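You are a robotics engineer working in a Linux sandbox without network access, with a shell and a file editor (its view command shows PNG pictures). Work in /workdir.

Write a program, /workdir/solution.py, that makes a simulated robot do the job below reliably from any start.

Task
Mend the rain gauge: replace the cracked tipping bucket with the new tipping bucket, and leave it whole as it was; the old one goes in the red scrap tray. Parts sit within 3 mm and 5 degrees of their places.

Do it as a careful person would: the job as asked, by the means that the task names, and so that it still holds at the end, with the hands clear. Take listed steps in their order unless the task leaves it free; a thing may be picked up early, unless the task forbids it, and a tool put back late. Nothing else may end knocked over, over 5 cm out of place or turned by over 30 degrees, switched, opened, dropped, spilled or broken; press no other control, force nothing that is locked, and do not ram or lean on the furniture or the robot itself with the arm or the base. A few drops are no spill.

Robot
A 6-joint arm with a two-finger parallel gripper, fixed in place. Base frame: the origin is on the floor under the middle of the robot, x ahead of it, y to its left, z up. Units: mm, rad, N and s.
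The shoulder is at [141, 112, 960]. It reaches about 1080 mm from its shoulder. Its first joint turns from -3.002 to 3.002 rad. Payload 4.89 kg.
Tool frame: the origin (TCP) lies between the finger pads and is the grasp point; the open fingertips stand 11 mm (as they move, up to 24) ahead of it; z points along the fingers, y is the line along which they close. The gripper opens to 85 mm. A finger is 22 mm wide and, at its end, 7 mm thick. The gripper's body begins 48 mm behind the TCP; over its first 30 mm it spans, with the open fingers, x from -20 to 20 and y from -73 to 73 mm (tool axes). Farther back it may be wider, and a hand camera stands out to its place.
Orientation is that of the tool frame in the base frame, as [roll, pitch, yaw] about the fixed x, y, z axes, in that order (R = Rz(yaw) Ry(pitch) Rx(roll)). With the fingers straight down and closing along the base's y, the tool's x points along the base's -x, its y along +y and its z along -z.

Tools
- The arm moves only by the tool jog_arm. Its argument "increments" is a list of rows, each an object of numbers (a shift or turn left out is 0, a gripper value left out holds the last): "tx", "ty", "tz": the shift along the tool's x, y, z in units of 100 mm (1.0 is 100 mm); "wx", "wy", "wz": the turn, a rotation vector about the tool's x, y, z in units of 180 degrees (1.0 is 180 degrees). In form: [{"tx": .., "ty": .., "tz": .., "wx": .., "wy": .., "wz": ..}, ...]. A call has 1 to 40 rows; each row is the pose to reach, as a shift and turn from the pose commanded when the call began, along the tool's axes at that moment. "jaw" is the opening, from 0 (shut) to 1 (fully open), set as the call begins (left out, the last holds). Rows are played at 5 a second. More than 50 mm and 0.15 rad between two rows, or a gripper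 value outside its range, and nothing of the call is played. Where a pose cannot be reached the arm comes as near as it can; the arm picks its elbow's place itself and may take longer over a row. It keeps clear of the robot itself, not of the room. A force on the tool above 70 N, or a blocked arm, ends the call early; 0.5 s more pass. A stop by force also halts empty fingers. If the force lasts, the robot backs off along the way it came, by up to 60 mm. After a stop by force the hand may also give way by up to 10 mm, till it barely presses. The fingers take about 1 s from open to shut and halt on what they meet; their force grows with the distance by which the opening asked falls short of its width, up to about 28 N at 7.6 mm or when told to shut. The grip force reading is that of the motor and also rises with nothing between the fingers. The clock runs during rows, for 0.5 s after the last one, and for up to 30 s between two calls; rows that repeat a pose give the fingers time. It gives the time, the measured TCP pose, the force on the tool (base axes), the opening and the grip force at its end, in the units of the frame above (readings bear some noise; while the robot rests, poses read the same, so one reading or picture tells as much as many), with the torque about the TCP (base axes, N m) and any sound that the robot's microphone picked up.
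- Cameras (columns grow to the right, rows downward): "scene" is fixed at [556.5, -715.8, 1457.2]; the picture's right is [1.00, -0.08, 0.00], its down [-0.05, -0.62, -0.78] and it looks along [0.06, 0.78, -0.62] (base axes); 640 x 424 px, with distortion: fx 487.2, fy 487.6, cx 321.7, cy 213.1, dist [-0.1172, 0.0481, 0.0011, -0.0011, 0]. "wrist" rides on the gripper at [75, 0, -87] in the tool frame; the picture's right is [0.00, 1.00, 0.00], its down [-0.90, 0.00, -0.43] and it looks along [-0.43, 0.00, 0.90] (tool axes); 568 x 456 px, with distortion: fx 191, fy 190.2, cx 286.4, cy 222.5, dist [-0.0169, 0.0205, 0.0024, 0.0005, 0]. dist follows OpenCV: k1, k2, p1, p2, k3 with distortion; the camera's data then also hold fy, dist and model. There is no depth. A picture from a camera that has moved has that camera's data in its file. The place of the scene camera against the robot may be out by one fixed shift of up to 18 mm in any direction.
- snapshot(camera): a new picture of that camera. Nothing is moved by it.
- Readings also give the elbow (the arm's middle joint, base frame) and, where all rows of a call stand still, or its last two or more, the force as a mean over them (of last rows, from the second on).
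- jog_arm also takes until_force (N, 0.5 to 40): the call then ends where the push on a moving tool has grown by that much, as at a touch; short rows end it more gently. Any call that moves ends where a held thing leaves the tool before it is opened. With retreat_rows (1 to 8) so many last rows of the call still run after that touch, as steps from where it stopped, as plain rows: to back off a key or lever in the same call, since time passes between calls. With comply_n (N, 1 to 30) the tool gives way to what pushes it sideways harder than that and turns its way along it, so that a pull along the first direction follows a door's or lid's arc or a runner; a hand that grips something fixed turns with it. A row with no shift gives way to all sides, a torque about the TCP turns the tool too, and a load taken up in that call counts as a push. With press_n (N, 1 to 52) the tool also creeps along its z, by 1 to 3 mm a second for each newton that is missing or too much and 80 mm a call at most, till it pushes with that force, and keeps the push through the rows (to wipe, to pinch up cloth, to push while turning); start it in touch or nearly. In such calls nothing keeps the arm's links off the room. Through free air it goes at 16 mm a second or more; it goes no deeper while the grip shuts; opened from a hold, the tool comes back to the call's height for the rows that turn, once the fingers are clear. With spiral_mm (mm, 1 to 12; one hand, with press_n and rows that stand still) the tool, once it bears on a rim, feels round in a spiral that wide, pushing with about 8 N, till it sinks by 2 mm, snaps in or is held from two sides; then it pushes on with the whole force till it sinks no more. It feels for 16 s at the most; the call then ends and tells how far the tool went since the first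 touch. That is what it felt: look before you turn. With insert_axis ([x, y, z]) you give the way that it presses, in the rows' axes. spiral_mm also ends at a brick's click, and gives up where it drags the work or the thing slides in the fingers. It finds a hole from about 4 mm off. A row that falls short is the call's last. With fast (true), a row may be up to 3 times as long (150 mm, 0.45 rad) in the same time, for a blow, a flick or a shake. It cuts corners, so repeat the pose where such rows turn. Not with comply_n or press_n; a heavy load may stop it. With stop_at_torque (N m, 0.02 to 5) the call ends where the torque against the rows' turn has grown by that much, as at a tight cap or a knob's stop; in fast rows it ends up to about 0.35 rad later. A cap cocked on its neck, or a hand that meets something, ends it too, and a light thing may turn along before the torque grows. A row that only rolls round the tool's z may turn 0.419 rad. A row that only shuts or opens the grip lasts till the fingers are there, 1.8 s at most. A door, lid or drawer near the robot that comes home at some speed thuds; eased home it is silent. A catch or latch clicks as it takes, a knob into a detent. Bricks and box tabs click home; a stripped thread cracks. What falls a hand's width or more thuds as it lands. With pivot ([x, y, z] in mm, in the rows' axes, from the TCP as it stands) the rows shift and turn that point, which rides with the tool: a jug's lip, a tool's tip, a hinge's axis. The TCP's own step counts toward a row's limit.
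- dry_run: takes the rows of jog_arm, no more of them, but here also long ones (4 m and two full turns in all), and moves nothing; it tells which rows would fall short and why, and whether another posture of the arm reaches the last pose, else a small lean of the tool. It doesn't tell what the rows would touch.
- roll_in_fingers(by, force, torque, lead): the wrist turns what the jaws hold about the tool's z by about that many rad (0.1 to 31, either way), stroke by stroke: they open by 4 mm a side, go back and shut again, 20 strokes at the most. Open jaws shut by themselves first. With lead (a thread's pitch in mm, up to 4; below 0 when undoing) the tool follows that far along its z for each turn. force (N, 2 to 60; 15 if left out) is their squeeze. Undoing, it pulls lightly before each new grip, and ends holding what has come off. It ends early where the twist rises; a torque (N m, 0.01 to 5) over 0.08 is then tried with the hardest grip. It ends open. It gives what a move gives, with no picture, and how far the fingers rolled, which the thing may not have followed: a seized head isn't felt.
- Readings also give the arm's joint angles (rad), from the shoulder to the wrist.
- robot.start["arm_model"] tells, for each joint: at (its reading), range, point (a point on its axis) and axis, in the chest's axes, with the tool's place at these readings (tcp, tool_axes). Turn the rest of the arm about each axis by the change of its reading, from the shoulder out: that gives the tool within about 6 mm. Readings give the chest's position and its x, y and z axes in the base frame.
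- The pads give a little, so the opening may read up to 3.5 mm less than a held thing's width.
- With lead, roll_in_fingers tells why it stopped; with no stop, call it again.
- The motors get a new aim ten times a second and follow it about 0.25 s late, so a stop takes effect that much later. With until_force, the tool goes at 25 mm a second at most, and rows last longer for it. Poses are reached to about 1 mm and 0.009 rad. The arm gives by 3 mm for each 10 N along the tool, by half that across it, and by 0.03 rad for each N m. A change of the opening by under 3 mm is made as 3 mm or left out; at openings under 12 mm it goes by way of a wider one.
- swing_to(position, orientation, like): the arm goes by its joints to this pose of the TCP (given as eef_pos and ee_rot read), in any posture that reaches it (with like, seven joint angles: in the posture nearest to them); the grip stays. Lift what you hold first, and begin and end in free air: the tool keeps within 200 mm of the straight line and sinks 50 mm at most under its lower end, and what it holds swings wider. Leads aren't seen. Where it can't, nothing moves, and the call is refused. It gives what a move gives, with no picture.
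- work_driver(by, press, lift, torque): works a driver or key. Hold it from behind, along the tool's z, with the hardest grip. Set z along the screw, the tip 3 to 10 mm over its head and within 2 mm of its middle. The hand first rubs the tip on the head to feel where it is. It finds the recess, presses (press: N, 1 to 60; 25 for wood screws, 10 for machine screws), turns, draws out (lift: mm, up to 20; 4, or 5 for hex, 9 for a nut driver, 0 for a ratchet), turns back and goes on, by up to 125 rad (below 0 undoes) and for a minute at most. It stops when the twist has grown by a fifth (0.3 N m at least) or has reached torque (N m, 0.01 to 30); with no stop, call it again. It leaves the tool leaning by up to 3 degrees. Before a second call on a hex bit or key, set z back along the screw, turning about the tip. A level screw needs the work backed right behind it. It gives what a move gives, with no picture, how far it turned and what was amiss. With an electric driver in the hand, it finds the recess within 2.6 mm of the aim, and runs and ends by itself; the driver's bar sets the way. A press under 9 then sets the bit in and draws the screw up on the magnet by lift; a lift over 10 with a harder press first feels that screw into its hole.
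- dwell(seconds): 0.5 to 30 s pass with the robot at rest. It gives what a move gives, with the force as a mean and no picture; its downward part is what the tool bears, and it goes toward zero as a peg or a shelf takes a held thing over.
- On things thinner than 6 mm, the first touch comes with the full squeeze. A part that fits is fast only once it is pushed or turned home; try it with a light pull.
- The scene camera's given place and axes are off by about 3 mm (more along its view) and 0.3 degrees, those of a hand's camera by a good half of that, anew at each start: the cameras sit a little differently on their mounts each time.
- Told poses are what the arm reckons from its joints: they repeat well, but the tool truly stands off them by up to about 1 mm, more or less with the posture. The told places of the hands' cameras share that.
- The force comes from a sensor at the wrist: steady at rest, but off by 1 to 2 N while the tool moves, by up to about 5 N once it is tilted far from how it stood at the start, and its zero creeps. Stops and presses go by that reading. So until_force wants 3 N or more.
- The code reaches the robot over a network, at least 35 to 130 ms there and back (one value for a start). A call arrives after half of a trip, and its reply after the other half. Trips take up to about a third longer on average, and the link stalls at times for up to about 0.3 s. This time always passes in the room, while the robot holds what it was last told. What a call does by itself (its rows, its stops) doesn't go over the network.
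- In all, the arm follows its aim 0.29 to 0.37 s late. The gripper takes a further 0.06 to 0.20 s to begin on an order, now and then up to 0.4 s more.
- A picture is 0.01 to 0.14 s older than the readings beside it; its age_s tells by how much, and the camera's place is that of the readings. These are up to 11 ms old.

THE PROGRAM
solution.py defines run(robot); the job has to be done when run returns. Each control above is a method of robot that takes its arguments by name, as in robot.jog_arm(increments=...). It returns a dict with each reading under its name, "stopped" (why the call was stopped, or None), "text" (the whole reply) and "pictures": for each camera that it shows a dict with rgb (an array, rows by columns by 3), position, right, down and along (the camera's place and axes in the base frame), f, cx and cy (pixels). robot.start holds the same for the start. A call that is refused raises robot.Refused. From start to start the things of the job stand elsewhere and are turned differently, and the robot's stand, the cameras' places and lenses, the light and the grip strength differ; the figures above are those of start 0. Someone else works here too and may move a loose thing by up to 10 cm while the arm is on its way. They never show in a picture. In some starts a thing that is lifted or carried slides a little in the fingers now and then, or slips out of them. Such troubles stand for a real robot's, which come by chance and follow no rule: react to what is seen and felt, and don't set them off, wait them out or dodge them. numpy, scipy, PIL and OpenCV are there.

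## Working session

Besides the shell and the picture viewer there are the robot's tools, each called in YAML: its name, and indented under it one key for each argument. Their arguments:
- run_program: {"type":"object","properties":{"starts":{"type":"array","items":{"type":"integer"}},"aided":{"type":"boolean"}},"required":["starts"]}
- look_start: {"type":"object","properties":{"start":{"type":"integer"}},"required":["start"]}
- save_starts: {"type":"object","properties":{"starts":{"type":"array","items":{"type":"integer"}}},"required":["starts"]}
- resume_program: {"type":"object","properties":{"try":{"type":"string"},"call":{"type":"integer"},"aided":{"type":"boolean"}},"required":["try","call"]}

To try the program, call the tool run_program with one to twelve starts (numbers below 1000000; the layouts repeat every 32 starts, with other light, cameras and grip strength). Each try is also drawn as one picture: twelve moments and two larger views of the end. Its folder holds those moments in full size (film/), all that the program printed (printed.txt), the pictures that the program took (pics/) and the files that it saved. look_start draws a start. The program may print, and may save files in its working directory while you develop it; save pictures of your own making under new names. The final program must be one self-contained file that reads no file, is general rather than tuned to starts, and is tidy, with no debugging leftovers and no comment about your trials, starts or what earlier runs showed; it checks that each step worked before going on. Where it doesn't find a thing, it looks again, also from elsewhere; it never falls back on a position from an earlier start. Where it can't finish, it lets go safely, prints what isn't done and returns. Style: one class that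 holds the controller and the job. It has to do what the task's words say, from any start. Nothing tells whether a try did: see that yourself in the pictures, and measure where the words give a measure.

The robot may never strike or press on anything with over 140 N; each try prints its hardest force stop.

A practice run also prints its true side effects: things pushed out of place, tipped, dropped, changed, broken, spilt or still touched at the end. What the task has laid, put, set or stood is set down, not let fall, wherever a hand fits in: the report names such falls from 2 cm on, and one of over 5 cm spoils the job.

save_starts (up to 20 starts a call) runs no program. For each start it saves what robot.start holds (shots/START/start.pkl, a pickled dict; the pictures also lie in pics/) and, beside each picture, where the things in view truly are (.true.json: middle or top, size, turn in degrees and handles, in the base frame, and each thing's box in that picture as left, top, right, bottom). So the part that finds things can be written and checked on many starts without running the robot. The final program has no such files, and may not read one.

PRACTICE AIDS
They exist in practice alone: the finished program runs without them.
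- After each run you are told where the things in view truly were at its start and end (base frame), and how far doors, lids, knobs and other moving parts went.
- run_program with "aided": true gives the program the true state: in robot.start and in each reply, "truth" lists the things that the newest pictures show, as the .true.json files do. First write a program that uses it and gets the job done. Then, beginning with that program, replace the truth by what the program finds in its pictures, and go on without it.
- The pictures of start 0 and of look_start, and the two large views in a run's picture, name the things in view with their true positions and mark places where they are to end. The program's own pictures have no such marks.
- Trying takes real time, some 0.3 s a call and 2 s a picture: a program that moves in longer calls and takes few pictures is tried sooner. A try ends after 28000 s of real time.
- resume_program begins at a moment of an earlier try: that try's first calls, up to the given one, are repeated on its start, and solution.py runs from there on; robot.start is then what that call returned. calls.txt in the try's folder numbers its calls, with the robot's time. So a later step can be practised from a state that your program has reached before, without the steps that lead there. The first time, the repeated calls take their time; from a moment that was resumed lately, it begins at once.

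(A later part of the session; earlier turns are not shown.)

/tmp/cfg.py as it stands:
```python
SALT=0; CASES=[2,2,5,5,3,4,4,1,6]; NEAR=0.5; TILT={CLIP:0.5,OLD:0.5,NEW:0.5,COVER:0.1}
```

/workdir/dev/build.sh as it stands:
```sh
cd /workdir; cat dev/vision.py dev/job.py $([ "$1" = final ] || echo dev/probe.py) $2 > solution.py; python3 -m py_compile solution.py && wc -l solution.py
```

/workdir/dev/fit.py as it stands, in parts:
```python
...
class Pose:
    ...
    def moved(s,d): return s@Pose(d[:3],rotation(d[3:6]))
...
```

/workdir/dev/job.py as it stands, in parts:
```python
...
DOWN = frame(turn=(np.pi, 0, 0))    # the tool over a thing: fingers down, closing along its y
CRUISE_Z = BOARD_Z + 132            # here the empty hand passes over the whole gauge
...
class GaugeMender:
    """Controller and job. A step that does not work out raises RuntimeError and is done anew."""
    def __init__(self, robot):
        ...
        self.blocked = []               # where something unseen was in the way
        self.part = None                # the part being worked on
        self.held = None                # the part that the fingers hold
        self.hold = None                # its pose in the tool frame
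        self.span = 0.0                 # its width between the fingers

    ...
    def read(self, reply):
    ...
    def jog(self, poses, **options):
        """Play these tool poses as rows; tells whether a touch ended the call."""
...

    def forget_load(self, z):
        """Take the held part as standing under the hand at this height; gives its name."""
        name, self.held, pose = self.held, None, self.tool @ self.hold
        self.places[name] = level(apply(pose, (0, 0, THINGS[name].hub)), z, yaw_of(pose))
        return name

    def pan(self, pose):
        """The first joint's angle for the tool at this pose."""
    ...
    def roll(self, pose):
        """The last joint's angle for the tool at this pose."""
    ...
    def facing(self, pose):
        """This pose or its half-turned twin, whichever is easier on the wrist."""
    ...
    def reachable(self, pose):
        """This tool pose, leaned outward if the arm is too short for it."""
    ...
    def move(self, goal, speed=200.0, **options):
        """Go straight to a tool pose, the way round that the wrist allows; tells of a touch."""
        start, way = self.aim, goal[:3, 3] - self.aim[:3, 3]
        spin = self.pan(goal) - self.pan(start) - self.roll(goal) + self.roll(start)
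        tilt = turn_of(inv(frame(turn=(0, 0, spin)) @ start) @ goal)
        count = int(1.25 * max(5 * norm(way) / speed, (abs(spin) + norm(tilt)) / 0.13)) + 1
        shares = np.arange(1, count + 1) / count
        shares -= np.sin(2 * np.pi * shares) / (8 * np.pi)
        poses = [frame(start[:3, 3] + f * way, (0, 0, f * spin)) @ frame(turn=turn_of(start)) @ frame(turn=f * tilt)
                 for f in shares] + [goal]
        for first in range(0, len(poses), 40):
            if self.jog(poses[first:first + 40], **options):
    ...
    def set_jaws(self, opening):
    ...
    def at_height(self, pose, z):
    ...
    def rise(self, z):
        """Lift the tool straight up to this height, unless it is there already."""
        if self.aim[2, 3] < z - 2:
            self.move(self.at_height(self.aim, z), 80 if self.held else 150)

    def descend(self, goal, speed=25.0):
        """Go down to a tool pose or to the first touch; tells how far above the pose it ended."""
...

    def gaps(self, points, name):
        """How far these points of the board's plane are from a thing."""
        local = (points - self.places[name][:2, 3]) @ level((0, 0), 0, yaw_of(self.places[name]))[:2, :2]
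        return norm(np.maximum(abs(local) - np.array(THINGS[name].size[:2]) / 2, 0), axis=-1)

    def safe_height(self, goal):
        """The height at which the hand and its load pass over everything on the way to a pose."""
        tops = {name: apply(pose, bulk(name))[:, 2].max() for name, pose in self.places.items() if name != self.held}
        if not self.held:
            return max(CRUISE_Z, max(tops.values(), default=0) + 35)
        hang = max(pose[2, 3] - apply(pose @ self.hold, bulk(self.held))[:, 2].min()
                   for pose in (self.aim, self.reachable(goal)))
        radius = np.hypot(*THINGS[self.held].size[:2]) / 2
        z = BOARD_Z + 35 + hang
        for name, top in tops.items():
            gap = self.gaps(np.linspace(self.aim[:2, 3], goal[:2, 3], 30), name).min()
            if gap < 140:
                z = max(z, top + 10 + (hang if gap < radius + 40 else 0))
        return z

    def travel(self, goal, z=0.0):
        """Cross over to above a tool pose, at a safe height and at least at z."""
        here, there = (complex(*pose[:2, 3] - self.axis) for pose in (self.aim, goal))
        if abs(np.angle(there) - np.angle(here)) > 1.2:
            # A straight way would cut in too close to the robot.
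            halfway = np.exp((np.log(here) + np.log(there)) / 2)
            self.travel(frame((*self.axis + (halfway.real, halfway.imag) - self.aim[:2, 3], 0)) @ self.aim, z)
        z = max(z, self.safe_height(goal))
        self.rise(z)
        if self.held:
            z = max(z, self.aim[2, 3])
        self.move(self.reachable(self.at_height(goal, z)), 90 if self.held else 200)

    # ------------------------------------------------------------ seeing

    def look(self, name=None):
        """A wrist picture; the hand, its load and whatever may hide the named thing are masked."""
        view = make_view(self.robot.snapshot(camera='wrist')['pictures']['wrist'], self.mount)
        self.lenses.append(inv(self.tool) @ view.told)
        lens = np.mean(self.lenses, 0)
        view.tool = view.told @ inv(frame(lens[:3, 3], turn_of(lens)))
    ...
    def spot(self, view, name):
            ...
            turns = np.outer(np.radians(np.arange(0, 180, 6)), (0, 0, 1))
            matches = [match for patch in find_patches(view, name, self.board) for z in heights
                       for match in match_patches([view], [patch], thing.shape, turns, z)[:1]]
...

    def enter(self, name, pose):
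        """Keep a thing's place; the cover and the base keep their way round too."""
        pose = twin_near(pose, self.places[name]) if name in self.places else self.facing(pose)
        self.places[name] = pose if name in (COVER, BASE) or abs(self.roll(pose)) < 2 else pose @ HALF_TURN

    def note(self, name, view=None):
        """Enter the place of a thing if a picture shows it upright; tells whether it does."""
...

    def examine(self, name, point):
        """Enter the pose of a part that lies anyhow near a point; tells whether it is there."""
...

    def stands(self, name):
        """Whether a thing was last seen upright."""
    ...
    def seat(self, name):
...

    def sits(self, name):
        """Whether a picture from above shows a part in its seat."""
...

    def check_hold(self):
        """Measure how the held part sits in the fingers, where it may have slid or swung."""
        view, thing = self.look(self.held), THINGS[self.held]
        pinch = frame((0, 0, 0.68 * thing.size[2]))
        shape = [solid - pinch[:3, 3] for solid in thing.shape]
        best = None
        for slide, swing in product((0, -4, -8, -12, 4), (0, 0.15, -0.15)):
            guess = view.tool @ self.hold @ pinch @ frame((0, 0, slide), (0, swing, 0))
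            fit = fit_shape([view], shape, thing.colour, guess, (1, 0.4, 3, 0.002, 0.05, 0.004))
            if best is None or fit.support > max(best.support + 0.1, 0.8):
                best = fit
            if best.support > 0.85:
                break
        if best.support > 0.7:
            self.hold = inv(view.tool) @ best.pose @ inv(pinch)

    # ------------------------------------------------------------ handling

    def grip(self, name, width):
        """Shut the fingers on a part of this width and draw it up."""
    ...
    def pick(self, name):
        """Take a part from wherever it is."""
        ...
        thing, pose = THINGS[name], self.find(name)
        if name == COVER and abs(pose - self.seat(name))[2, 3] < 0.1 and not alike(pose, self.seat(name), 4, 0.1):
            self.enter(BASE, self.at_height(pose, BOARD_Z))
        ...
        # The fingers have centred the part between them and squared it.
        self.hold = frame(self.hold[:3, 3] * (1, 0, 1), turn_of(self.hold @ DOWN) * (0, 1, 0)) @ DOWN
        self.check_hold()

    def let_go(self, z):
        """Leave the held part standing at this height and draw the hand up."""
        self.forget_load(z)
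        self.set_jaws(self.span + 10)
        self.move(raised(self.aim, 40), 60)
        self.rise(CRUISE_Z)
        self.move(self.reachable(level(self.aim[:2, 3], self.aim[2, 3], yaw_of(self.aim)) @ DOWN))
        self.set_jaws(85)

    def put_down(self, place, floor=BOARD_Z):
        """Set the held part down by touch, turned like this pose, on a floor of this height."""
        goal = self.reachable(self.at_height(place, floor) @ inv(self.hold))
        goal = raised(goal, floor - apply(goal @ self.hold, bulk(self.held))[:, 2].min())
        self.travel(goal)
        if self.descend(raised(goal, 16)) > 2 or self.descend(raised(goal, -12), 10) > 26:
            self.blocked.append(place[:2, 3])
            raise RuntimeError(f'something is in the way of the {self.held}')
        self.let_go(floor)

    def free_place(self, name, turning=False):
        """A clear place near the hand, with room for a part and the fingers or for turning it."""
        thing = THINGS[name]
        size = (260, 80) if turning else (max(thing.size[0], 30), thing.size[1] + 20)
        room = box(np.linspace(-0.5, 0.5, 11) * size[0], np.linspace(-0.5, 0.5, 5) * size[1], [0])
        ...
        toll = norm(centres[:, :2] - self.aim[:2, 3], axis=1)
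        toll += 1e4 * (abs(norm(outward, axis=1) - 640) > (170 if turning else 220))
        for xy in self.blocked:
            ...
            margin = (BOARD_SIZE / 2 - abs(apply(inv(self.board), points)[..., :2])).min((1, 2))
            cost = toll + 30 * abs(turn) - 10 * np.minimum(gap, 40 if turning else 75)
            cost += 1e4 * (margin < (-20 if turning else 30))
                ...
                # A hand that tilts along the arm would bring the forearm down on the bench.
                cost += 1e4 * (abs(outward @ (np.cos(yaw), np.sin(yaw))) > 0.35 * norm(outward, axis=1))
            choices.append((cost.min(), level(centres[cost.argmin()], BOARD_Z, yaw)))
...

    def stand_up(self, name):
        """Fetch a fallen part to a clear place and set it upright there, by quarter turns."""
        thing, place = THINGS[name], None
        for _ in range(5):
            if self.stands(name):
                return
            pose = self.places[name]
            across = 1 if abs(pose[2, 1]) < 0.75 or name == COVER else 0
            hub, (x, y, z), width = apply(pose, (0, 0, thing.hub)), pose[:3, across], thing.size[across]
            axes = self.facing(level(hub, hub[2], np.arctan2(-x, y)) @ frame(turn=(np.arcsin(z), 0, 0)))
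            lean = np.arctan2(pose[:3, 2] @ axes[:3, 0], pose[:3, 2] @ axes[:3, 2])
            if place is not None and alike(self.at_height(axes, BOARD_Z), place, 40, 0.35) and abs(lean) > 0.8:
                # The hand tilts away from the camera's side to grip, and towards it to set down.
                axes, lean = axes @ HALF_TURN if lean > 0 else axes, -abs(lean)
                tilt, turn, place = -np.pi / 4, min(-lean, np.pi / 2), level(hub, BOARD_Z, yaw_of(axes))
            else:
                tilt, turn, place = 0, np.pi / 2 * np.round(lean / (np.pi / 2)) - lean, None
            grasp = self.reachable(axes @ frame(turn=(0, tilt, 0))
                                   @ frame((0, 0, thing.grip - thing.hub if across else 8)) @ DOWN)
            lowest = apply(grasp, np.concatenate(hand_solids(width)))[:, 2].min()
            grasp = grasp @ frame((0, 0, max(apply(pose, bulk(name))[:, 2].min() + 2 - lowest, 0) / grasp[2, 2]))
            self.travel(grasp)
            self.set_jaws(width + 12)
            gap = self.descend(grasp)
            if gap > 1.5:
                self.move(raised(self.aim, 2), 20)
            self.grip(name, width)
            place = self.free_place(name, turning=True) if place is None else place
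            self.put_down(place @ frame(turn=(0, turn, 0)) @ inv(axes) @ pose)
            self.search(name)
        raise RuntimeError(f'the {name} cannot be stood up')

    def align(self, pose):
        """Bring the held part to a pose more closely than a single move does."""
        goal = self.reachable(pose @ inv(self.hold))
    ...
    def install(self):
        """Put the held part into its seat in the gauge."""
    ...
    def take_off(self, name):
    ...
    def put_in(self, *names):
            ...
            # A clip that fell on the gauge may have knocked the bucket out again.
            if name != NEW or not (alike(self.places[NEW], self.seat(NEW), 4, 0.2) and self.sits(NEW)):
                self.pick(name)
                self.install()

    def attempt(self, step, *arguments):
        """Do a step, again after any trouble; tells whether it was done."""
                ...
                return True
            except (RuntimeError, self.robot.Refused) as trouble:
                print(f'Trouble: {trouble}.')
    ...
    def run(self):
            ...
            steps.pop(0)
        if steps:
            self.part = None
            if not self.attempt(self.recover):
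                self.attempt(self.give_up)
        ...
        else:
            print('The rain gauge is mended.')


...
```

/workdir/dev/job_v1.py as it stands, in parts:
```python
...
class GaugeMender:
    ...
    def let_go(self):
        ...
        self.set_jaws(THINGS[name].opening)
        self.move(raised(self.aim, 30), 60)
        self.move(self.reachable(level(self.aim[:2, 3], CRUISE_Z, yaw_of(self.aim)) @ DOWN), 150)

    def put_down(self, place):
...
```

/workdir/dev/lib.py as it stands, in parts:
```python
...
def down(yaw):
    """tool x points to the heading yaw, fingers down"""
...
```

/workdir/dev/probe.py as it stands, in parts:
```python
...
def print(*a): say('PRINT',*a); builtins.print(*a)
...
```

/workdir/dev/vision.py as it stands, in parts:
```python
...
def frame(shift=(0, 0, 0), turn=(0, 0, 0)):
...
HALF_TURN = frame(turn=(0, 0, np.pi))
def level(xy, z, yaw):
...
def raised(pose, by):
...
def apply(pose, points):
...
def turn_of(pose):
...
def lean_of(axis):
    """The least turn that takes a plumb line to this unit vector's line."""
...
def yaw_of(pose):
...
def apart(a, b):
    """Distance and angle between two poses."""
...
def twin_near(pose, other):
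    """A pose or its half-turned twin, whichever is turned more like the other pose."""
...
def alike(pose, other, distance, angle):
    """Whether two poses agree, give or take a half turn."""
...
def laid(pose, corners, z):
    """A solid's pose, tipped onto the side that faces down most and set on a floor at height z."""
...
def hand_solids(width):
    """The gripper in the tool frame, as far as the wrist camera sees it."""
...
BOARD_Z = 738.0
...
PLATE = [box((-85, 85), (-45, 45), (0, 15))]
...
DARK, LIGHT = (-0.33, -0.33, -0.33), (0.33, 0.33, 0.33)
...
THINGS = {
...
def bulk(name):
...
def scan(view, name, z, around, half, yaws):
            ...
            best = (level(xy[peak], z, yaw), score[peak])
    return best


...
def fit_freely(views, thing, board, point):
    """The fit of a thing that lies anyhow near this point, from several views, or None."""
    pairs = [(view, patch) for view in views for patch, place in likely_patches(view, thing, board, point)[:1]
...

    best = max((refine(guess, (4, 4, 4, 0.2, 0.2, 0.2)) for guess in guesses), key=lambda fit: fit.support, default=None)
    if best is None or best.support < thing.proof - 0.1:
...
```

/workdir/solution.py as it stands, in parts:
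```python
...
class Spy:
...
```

View /tmp/m.png

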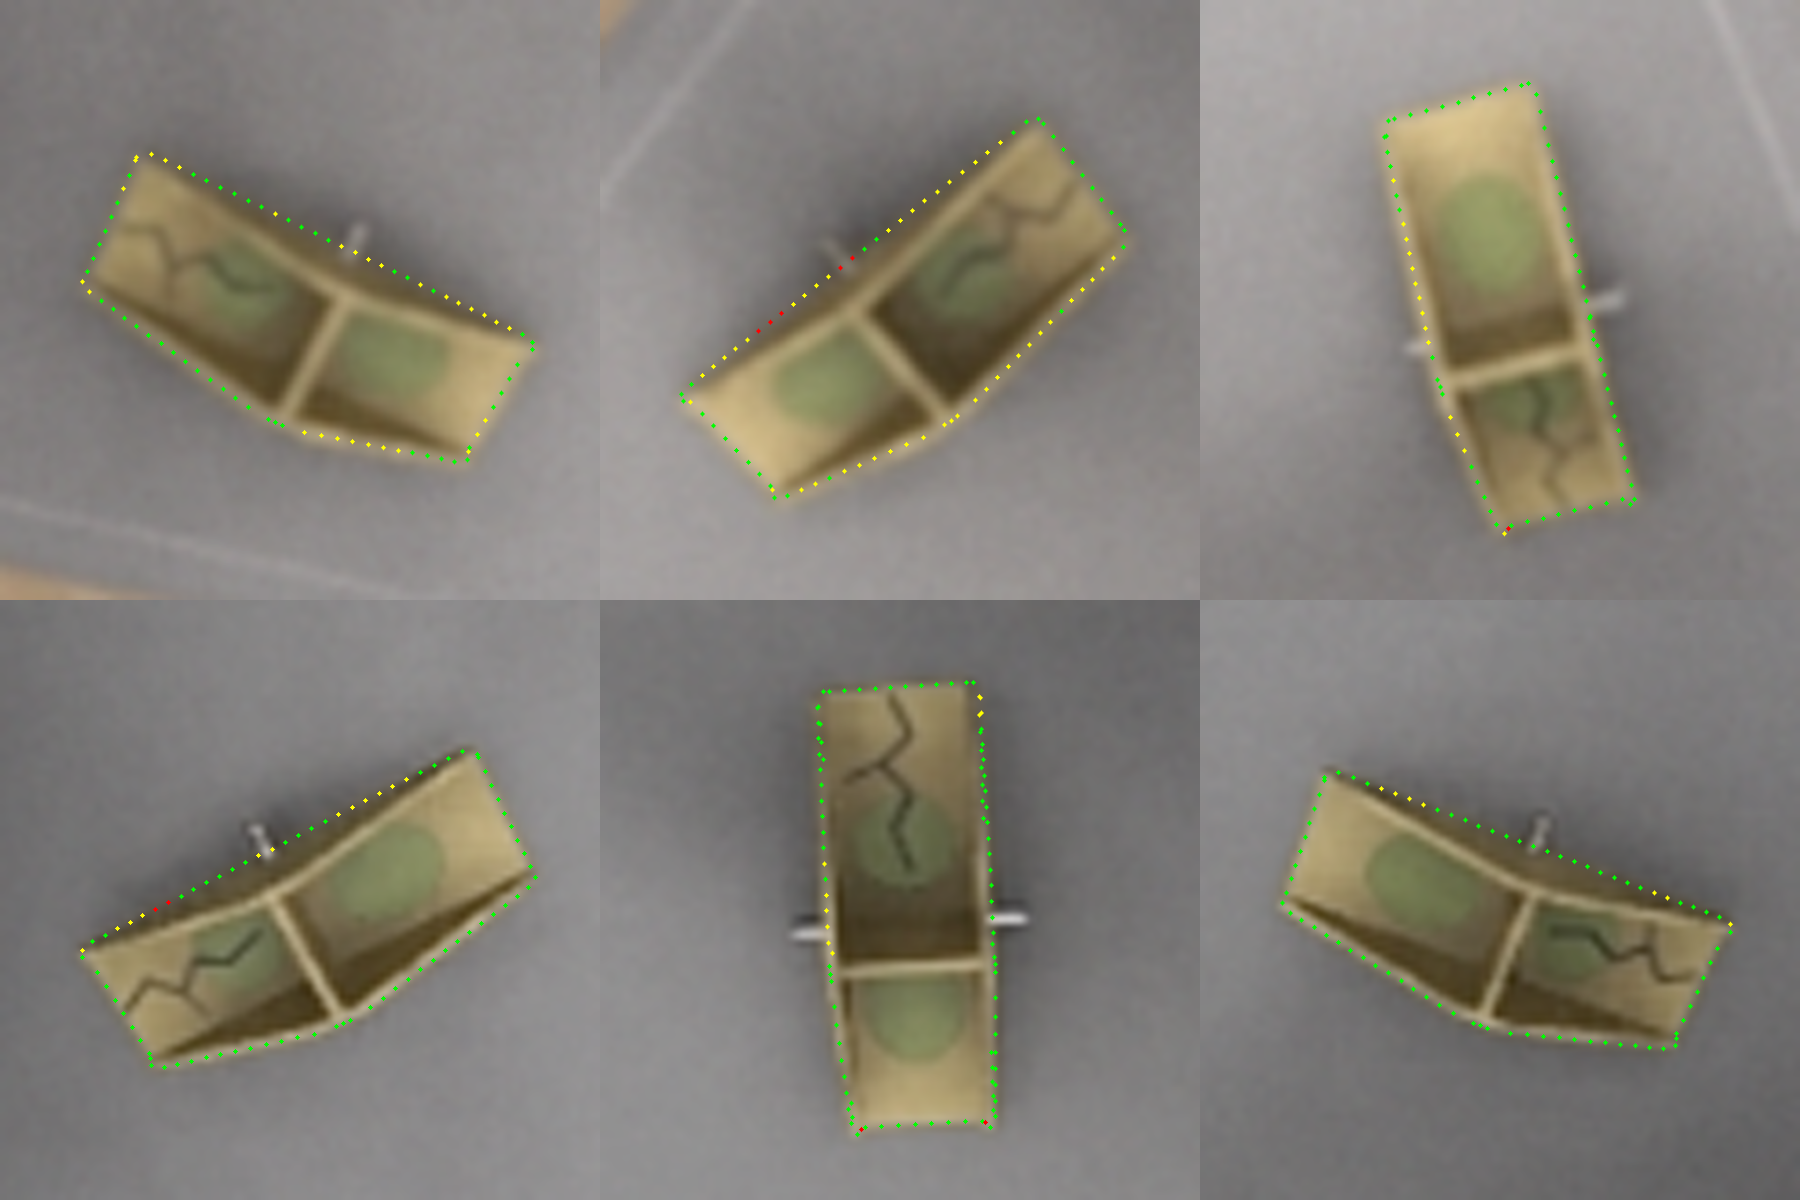

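```bash
cd /workdir && python3 - <<'E'
p='dev/vision.py'; s=open(p).read()
def rep(a,b):
    global s
    assert s.count(a)==1,(s.count(a),a)
    s=s.replace(a,b)
def between(a,b,new):
    global s
    i=s.index(a); j=s.index(b,i); s=s[:i]+new+s[j:]
between("    best = max((refine(guess","    return best\n",'''    fits = [refine(guess, (4, 4, 4, 0.2, 0.2, 0.2)) for guess in guesses]
    best = max(fits, key=lambda fit: fit.support, default=None)
    if best is None or best.support < thing.proof - 0.1:
        return None
    # Most things come to lie flat on the board, and then that pose is the surer one.
    flat = laid(best.pose, corners, BOARD_Z + corners[:, 2].min())
    if alike(flat, best.pose, 10, 0.25):
        fit = refine(flat, (3, 3, 0, 0, 0, 0.1))
        if fit.support > best.support - 0.15 or alike(flat, best.pose, 5, 0.09):
            return fit.pose
''')
rep("            return fit.pose\n    return best\n","            return fit.pose\n    return best.pose\n")
rep('"""The fit of a thing that lies anyhow','"""The pose of a thing that lies anyhow')
open(p,'w').write(s)

p='dev/job.py'; s=open(p).read()
between("    def forget_load","    def pan",'''    def forget_load(self, z):
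        """Take the held part as lying under the hand on a floor of this height; gives its name."""
        name, self.held = self.held, None
        self.places[name] = laid(self.tool @ self.hold, bulk(name), z)
        return name

''')
between("        start, way = self.aim","        for first in range",'''        start, way = self.aim, goal[:3, 3] - self.aim[:3, 3]
        spin = self.pan(goal) - self.pan(start) - self.roll(goal) + self.roll(start)
        lean, tilt = lean_of(start[:3, 2]), lean_of(goal[:3, 2]) - lean_of(start[:3, 2])
        count = int(1.25 * max(5 * norm(way) / speed, (abs(spin) + norm(tilt)) / 0.13)) + 1
        shares = np.arange(1, count + 1) / count
        shares -= np.sin(2 * np.pi * shares) / (8 * np.pi)
        poses = [frame(start[:3, 3] + f * way, lean + f * tilt) @ frame(turn=(0, 0, yaw_of(start) + f * spin)) @ DOWN
                 for f in shares] + [goal]
''')
rep("self.move(self.at_height(self.aim, z), 80 if self.held else 150)","self.move(self.reachable(self.at_height(self.aim, z)), 80 if self.held else 150)")
between("    def gaps","    # ------------------------------------------------------------ seeing",'''    def gaps(self, points, name):
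        """How far these points of the board's plane are from a thing."""
        axes = frame(turn=(0, 0, yaw_of(self.places[name])))[:2, :2]
        local, corners = points @ axes, apply(self.places[name], bulk(name))[:, :2] @ axes
        return norm(local - np.clip(local, corners.min(0), corners.max(0)), axis=-1)

    def safe_height(self, goal):
        """The height at which the hand and its load pass over everything on the way to a pose."""
        tops = {name: apply(pose, bulk(name))[:, 2].max() for name, pose in self.places.items() if name != self.held}
        if not self.held:
            return max(CRUISE_Z, max(tops.values(), default=0) + 35)
        ends = self.aim, self.reachable(self.at_height(goal, CRUISE_Z))
        load = np.concatenate([apply(pose @ self.hold, bulk(self.held)) - pose[:3, 3] for pose in ends])
        hang, radius = -load[:, 2].min(), norm(load[:, :2], axis=1).max()
        z = BOARD_Z + 35 + hang
        for name, top in tops.items():
            gap = self.gaps(np.linspace(self.aim[:2, 3], goal[:2, 3], 30), name).min()
            if gap < radius + 30:
                z = max(z, top + 20 + hang)
            elif gap < 140:
                z = max(z, top + 10)
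        return z

    def travel(self, goal, z=0.0):
        """Cross over to above a tool pose, at a safe height and at least at z."""
        here, there = (complex(*pose[:2, 3] - self.axis) for pose in (self.aim, goal))
        if abs(np.angle(there) - np.angle(here)) > 1.2:
            # A straight way would cut in too close to the robot.
            halfway = np.exp((np.log(here) + np.log(there)) / 2)
            self.travel(frame((*self.axis + (halfway.real, halfway.imag) - self.aim[:2, 3], 0)) @ self.aim, z)
        self.rise(self.safe_height(goal))
        if self.held:
            # A load that has slid down in the fingers would catch on what it has to pass over.
            self.check_hold()
            self.rise(self.safe_height(goal))
            z = max(z, self.aim[2, 3])
        z = max(z, self.safe_height(goal))
        self.move(self.reachable(self.at_height(goal, z)), 90 if self.held else 200)

''')
rep("for patch in find_patches(view, name, self.board) for z in heights","for patch in find_patches(view, thing, self.board) for z in heights")
between("    def enter","    def note",'''    def enter(self, name, pose):
        """Keep a thing's place, and its way round as long as the wrist can follow that."""
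        pose = twin_near(pose, self.places[name]) if name in self.places else self.facing(pose)
        self.places[name] = pose if abs(self.roll(pose)) < (2.8 if name in (COVER, BASE) else 2) else pose @ HALF_TURN

''')
between("    def examine","    def stands",'''    def guises(self, name, views):
        """Each shape by which a part may show itself; the views are masked to suit it."""
        yield THINGS[name]
        if name == COVER:
            for view in views:
                view.hidden |= paint(view, PLATE, self.places[BASE], 2)
            yield from FACES

    def examine(self, name, point):
        """Enter the pose of a part that lies anyhow near a point; tells whether it is there."""
        views, ahead = [], self.pan(frame(point)) + np.pi
        for turn in (-2, 0, 2):
            self.travel(level(point, 0, ahead + turn) @ DOWN, max(CRUISE_Z, point[2] + 110))
            views.append(self.look(name))
        for guise in self.guises(name, views):
            pose = fit_freely(views, guise, self.board, point)
            if pose is not None:
                if guise in FACES:
                    pose = twin_near(pose, self.places[name] @ inv(guise.lie)) @ guise.lie
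                self.enter(name, self.seat(name) if alike(pose, self.seat(name), 5, 0.2) else pose)
                return True
        return False

    def search(self, name):
        """Look for a thing, upright or fallen: where it last was, then all over the board."""
        last = self.places.get(name, self.aim)
        stations = [self.board @ frame((along, 0, 0), (0, 0, np.pi / 2)) for along in (-260, 0, 260)]
        stations.sort(key=lambda station: apart(station, last)[0])
        stations = [station @ frame(turn=(0, 0, turn)) for turn in (0, np.pi / 2, -np.pi / 2) for station in stations]
        tried = []
        for station in [last] + stations:
            outward = station[:2, 3] - self.axis
            station = level(self.axis + outward * min(1, 850 / norm(outward)), 0, yaw_of(station))
            self.travel(self.facing(station) @ DOWN, CRUISE_Z + 80)
            if not self.held:
                self.set_jaws(85)
            view = self.look(name)
            if name == TRAY:
                if self.note(name, view):
                    return
                continue
            for guise in self.guises(name, [view]):
                for _, point in likely_patches(view, guise, self.board, last[:3, 3]):
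                    if all(norm(point[:2] - other[:2]) > 30 for other in tried):
                        tried.append(point)
                        if self.examine(name, point):
                            return
            if name != COVER and self.note(name, view):
                return
        raise RuntimeError(f'the {name} is nowhere to be seen')

''')
between("    def check_hold","    # ------------------------------------------------------------ handling",'''    def check_hold(self):
        """Measure how the held part sits in the fingers, where it may have slid or swung."""
        view, thing = self.look(self.held), THINGS[self.held]
        pinch = frame(apply(self.hold, (0, 0, 0.68 * thing.size[2]))) @ DOWN
        shape = [apply(inv(pinch) @ self.hold, solid) for solid in thing.shape]
        best = None
        for slide, swing in product((0, -4, -8, -12, -17, -23, 4), (0, 0.15, -0.15)):
            guess = view.tool @ pinch @ frame((0, 0, slide), (0, swing, 0))
            fit = fit_shape([view], shape, thing.colour, guess, (1, 0.4, 3, 0.002, 0.05, 0.004))
            if best is None or fit.support > max(best.support + 0.1, 0.8):
                best = fit
            if best.support > 0.85:
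                break
        if best.support > 0.7:
            self.hold = inv(view.tool) @ best.pose @ inv(pinch) @ self.hold

''')
rep('''        self.hold = frame(self.hold[:3, 3] * (1, 0, 1), turn_of(self.hold @ DOWN) * (0, 1, 0)) @ DOWN
        self.check_hold()
''','''        self.hold = frame(self.hold[:3, 3] * (1, 0, 1), turn_of(self.hold @ DOWN) * (0, 1, 0)) @ DOWN
''')
rep('''        """Leave the held part standing at this height and draw the hand up."""''','''        """Leave the held part on a floor of this height and draw the hand up."""''')
rep('''        self.move(raised(self.aim, 40), 60)
        self.rise(CRUISE_Z)
''','''        self.move(raised(self.aim, 30), 60)
        self.rise(self.safe_height(self.aim))
''')
between("    def put_down","    def free_place",'''    def put_down(self, place, floor=BOARD_Z):
        """Set the held part down by touch, turned like this pose, on a floor of this height."""
        self.travel(place @ inv(self.hold))
        goal = self.reachable(self.at_height(place, floor) @ inv(self.hold))
        goal = raised(goal, floor - apply(goal @ self.hold, bulk(self.held))[:, 2].min())
        self.travel(goal)
        if self.descend(raised(goal, 16)) > 2 or self.descend(raised(goal, -12), 10) > 26:
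            self.blocked.append(place[:2, 3])
            self.rise(self.aim[2, 3] + 25)
            raise RuntimeError(f'something is in the way of the {self.held}')
        self.let_go(floor)

''')
rep("size = (260, 80) if turning else (max(thing.size[0], 30), thing.size[1] + 20)","size = (240, 90) if turning else (max(thing.size[0], 30), thing.size[1] + 20)")
rep("> (170 if turning else 220))","> (200 if turning else 220))")
rep("cost = toll + 30 * abs(turn) - 10 * np.minimum(gap, 40 if turning else 75)","cost = toll + 30 * abs(turn) + 2e4 / (np.minimum(gap, 75) + 10)")
rep("> 0.35 * norm(outward, axis=1))","> 0.45 * norm(outward, axis=1))")
between("    def stand_up","    def align",'''    def stand_up(self, name):
        """Fetch a fallen part to a clear place and set it upright there, by quarter turns."""
        thing, place = THINGS[name], None
        for _ in range(8):
            if self.stands(name):
                return
            # The fingers close along a level axis of the part, about which another axis is turned up.
            pose = self.places[name]
            across, up = (1, 2) if abs(pose[2, 1]) < 0.75 else (2, 0) if name == COVER else (0, 2)
            hub, (x, y, z), width = apply(pose, (0, 0, thing.hub)), pose[:3, across], thing.size[across]
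            axes = self.facing(level(hub, hub[2], np.arctan2(-x, y)) @ frame(turn=(np.arcsin(z), 0, 0)))
            lean = np.arctan2(pose[:3, up] @ axes[:3, 0], pose[:3, up] @ axes[:3, 2])
            if place is not None and alike(self.at_height(axes, BOARD_Z), place, 40, 0.35) and abs(lean) > 0.8:
                # The hand tilts away from the camera's side to grip, and towards it to set down.
                axes, lean = axes @ HALF_TURN if lean > 0 else axes, -abs(lean)
                tilt, turn, place = -np.pi / 4, min(-lean, np.pi / 2), level(hub, BOARD_Z, yaw_of(axes))
            else:
                tilt, turn, place = 0, np.pi / 2 * np.round(lean / (np.pi / 2)) - lean, None
            grasp = self.reachable(axes @ frame(turn=(0, tilt, 0)) @ DOWN)
            corners, fingers = apply(pose, bulk(name)), apply(grasp, np.concatenate(hand_solids(width)))
            back = max(thing.grip - thing.hub if across == 1 else 8, ((hub - corners) @ grasp[:3, 2]).max() - 36,
                       (fingers[:, 2].min() - corners[:, 2].min() - 2) / grasp[2, 2])
            grasp = grasp @ frame((0, 0, -back))
            self.travel(grasp)
            self.set_jaws(width + 16)
            if self.descend(grasp) > 1.5:
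                self.move(raised(self.aim, 2), 20)
            self.grip(name, width)
            place = self.free_place(name, turning=True) if place is None else place
            self.put_down(place @ frame(turn=(0, turn, 0)) @ inv(axes) @ pose)
            self.search(name)
        raise RuntimeError(f'the {name} cannot be stood up')

''')
rep('''        if self.held:
            self.put_down(self.free_place(self.held))
        self.set_jaws(max''','''        if self.held:
            hanging = DOWN @ self.hold
            self.put_down(self.free_place(self.held) @ (hanging if hanging[2, 2] < 0.9 else np.eye(4)))
        self.set_jaws(max''')
rep('''            if name != NEW or not (alike(self.places[NEW], self.seat(NEW), 4, 0.2) and self.sits(NEW)):
                self.pick(name)
                self.install()
''','''            if name == NEW and self.seated(NEW) and self.sits(NEW):
                continue
            if name == NEW and self.seated(CLIP):
                self.take_off(CLIP)
            self.pick(name)
            self.install()
''')
rep('''    def sits(self, name):''','''    def seated(self, name):
        """Whether a part was last seen in its seat."""
        return alike(self.places[name], self.seat(name), 4, 0.1)

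    def sits(self, name):''')
rep("if name == COVER and abs(pose - self.seat(name))[2, 3] < 0.1 and not alike(pose, self.seat(name), 4, 0.1):","if abs(pose - self.seat(name))[2, 3] < 0.1 and not self.seated(name):\n            # The whole gauge has been moved.")
rep("            except (RuntimeError, self.robot.Refused) as trouble:","            except Exception as trouble:")
rep('''        else:
            print('The rain gauge is mended.')''','''        else:
            self.attempt(self.rise, CRUISE_Z + 60)
            print('The rain gauge is mended.')''')
open(p,'w').write(s)
E
grep -n "def pick" -A18 dev/job.py
```

```text
388:    def pick(self, name):
389-        """Take a part from wherever it is."""
390-        self.part = name
391-        thing, pose = THINGS[name], self.find(name)
392-        if abs(pose - self.seat(name))[2, 3] < 0.1 and not self.seated(name):
393-            # The whole gauge has been moved.
394-            self.enter(BASE, self.at_height(pose, BOARD_Z))
395-        self.set_jaws(thing.size[1] + 20)
396-        if self.descend(self.reachable(raised(pose, thing.grip) @ DOWN)) > 2.5:
397-            raise RuntimeError(f'the way to the {name} is blocked')
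398-        if not self.note(name) or not alike(self.places[name], pose, 4, 0.1):
399-            raise RuntimeError(f'the {name} is no longer where it was')
400-        self.grip(name, thing.size[1])
401-        # The fingers have centred the part between them and squared it.
402-        self.hold = frame(self.hold[:3, 3] * (1, 0, 1), turn_of(self.hold @ DOWN) * (0, 1, 0)) @ DOWN
403-
404-    def let_go(self, z):
405-        """Leave the held part on a floor of this height and draw the hand up."""
406-        self.forget_load(z)
```

```bash
cd /workdir && python3 - <<'E'
p='dev/job.py'; s=open(p).read()
def rep(a,b):
    global s
    assert s.count(a)==1,(s.count(a),a)
    s=s.replace(a,b)
rep('''        self.travel(place @ inv(self.hold))
        goal = self.reachable(self.at_height(place, floor) @ inv(self.hold))
        goal = raised(goal, floor - apply(goal @ self.hold, bulk(self.held))[:, 2].min())
        self.travel(goal)
''','''        self.travel(place @ inv(self.hold))
        self.check_hold()
        goal = self.reachable(self.at_height(place, floor) @ inv(self.hold))
        goal = raised(goal, floor - apply(goal @ self.hold, bulk(self.held))[:, 2].min())
''')
rep("if guise in FACES:","if guise.colour == LIGHT:")
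rep("views, ahead = [], self.pan(frame(point)) + np.pi\n","views, ahead = [], self.pan(frame(point)) + np.pi + np.random.uniform(-0.6, 0.6)\n")
rep('''        if steps:
            self.part = None
''','''        self.part = None
        if steps:
''')
open(p,'w').write(s)
E
cat > dev/drop.py <<'E'


# ---- recovery test: let one part fall on purpose
import zlib
_plan={}
def _setup(robot):
    rng=np.random.default_rng(zlib.crc32(robot.start['pictures']['wrist']['rgb'].tobytes())+SALT)
    _plan.update(rng=rng,which=CASES[rng.integers(len(CASES))],picks=0,done=False)
_pick=GaugeMender.pick
def pick(s,name):
    _pick(s,name); _plan['picks']+=1
    if _plan['done'] or _plan['picks']!=_plan['which']: return
    _plan['done']=True; rng=_plan['rng']
    goal=(s.free_place(name) if _plan['picks']<3 else s.places[TRAY] if name==OLD else s.seat(name))@inv(s.hold)
    near=rng.random()<NEAR
    f=rng.uniform(0,1); d=norm(goal[:2,3]-s.aim[:2,3]); way=np.r_[(goal[:2,3]-s.aim[:2,3])/d,0]
    if near: f=rng.uniform(0,min(1,55/d)); f=f if _plan['picks']<4 and not (name==OLD and rng.random()<.5) else 1-f
    z=s.safe_height(goal); s.rise(z)
    A=s.aim; yaw=yaw_of(A)+f*wrap(yaw_of(goal)-yaw_of(A))
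    P=level(A[:2,3]+f*(goal[:2,3]-A[:2,3]),z,yaw)@DOWN
    tilt=rng.uniform(-1,1)*TILT[name]
    s.move(s.reachable(P@frame(turn=(0,tilt,0))),90)
    say('DROP',_plan['picks'],name,f'f={f:.2f} tilt={tilt:.2f}',brief(s.tool),'rel base',(inv(s.places[BASE])@s.tool)[:3,3])
    builtins.print('DROP',_plan['picks'],name,(inv(s.places[BASE])@s.tool)[:3,3].round())
    s.forget_load(BOARD_Z)
    s.jog([frame(way*k)@s.aim for k in (0,4,12,14,14)],jaw=(s.span+(18 if name in (OLD,NEW) else 12))/85)
    raise RuntimeError('test drop')
GaugeMender.pick=pick
def run(robot):
    _setup(robot); GaugeMender(Spy(robot)).run()
E
echo "SALT=0; CASES=[2,2,5,5,3,4,4,1,6]; NEAR=0.6; TILT={CLIP:0.4,OLD:0.2,NEW:0.2,COVER:0.0}" > /tmp/cfg.py; sh dev/build.sh dev "dev/drop.py /tmp/cfg.py"; python3 -m pyflakes solution.py 2>&1 | head
```

```text
1196 solution.py
python3.13: No module named pyflakes
```

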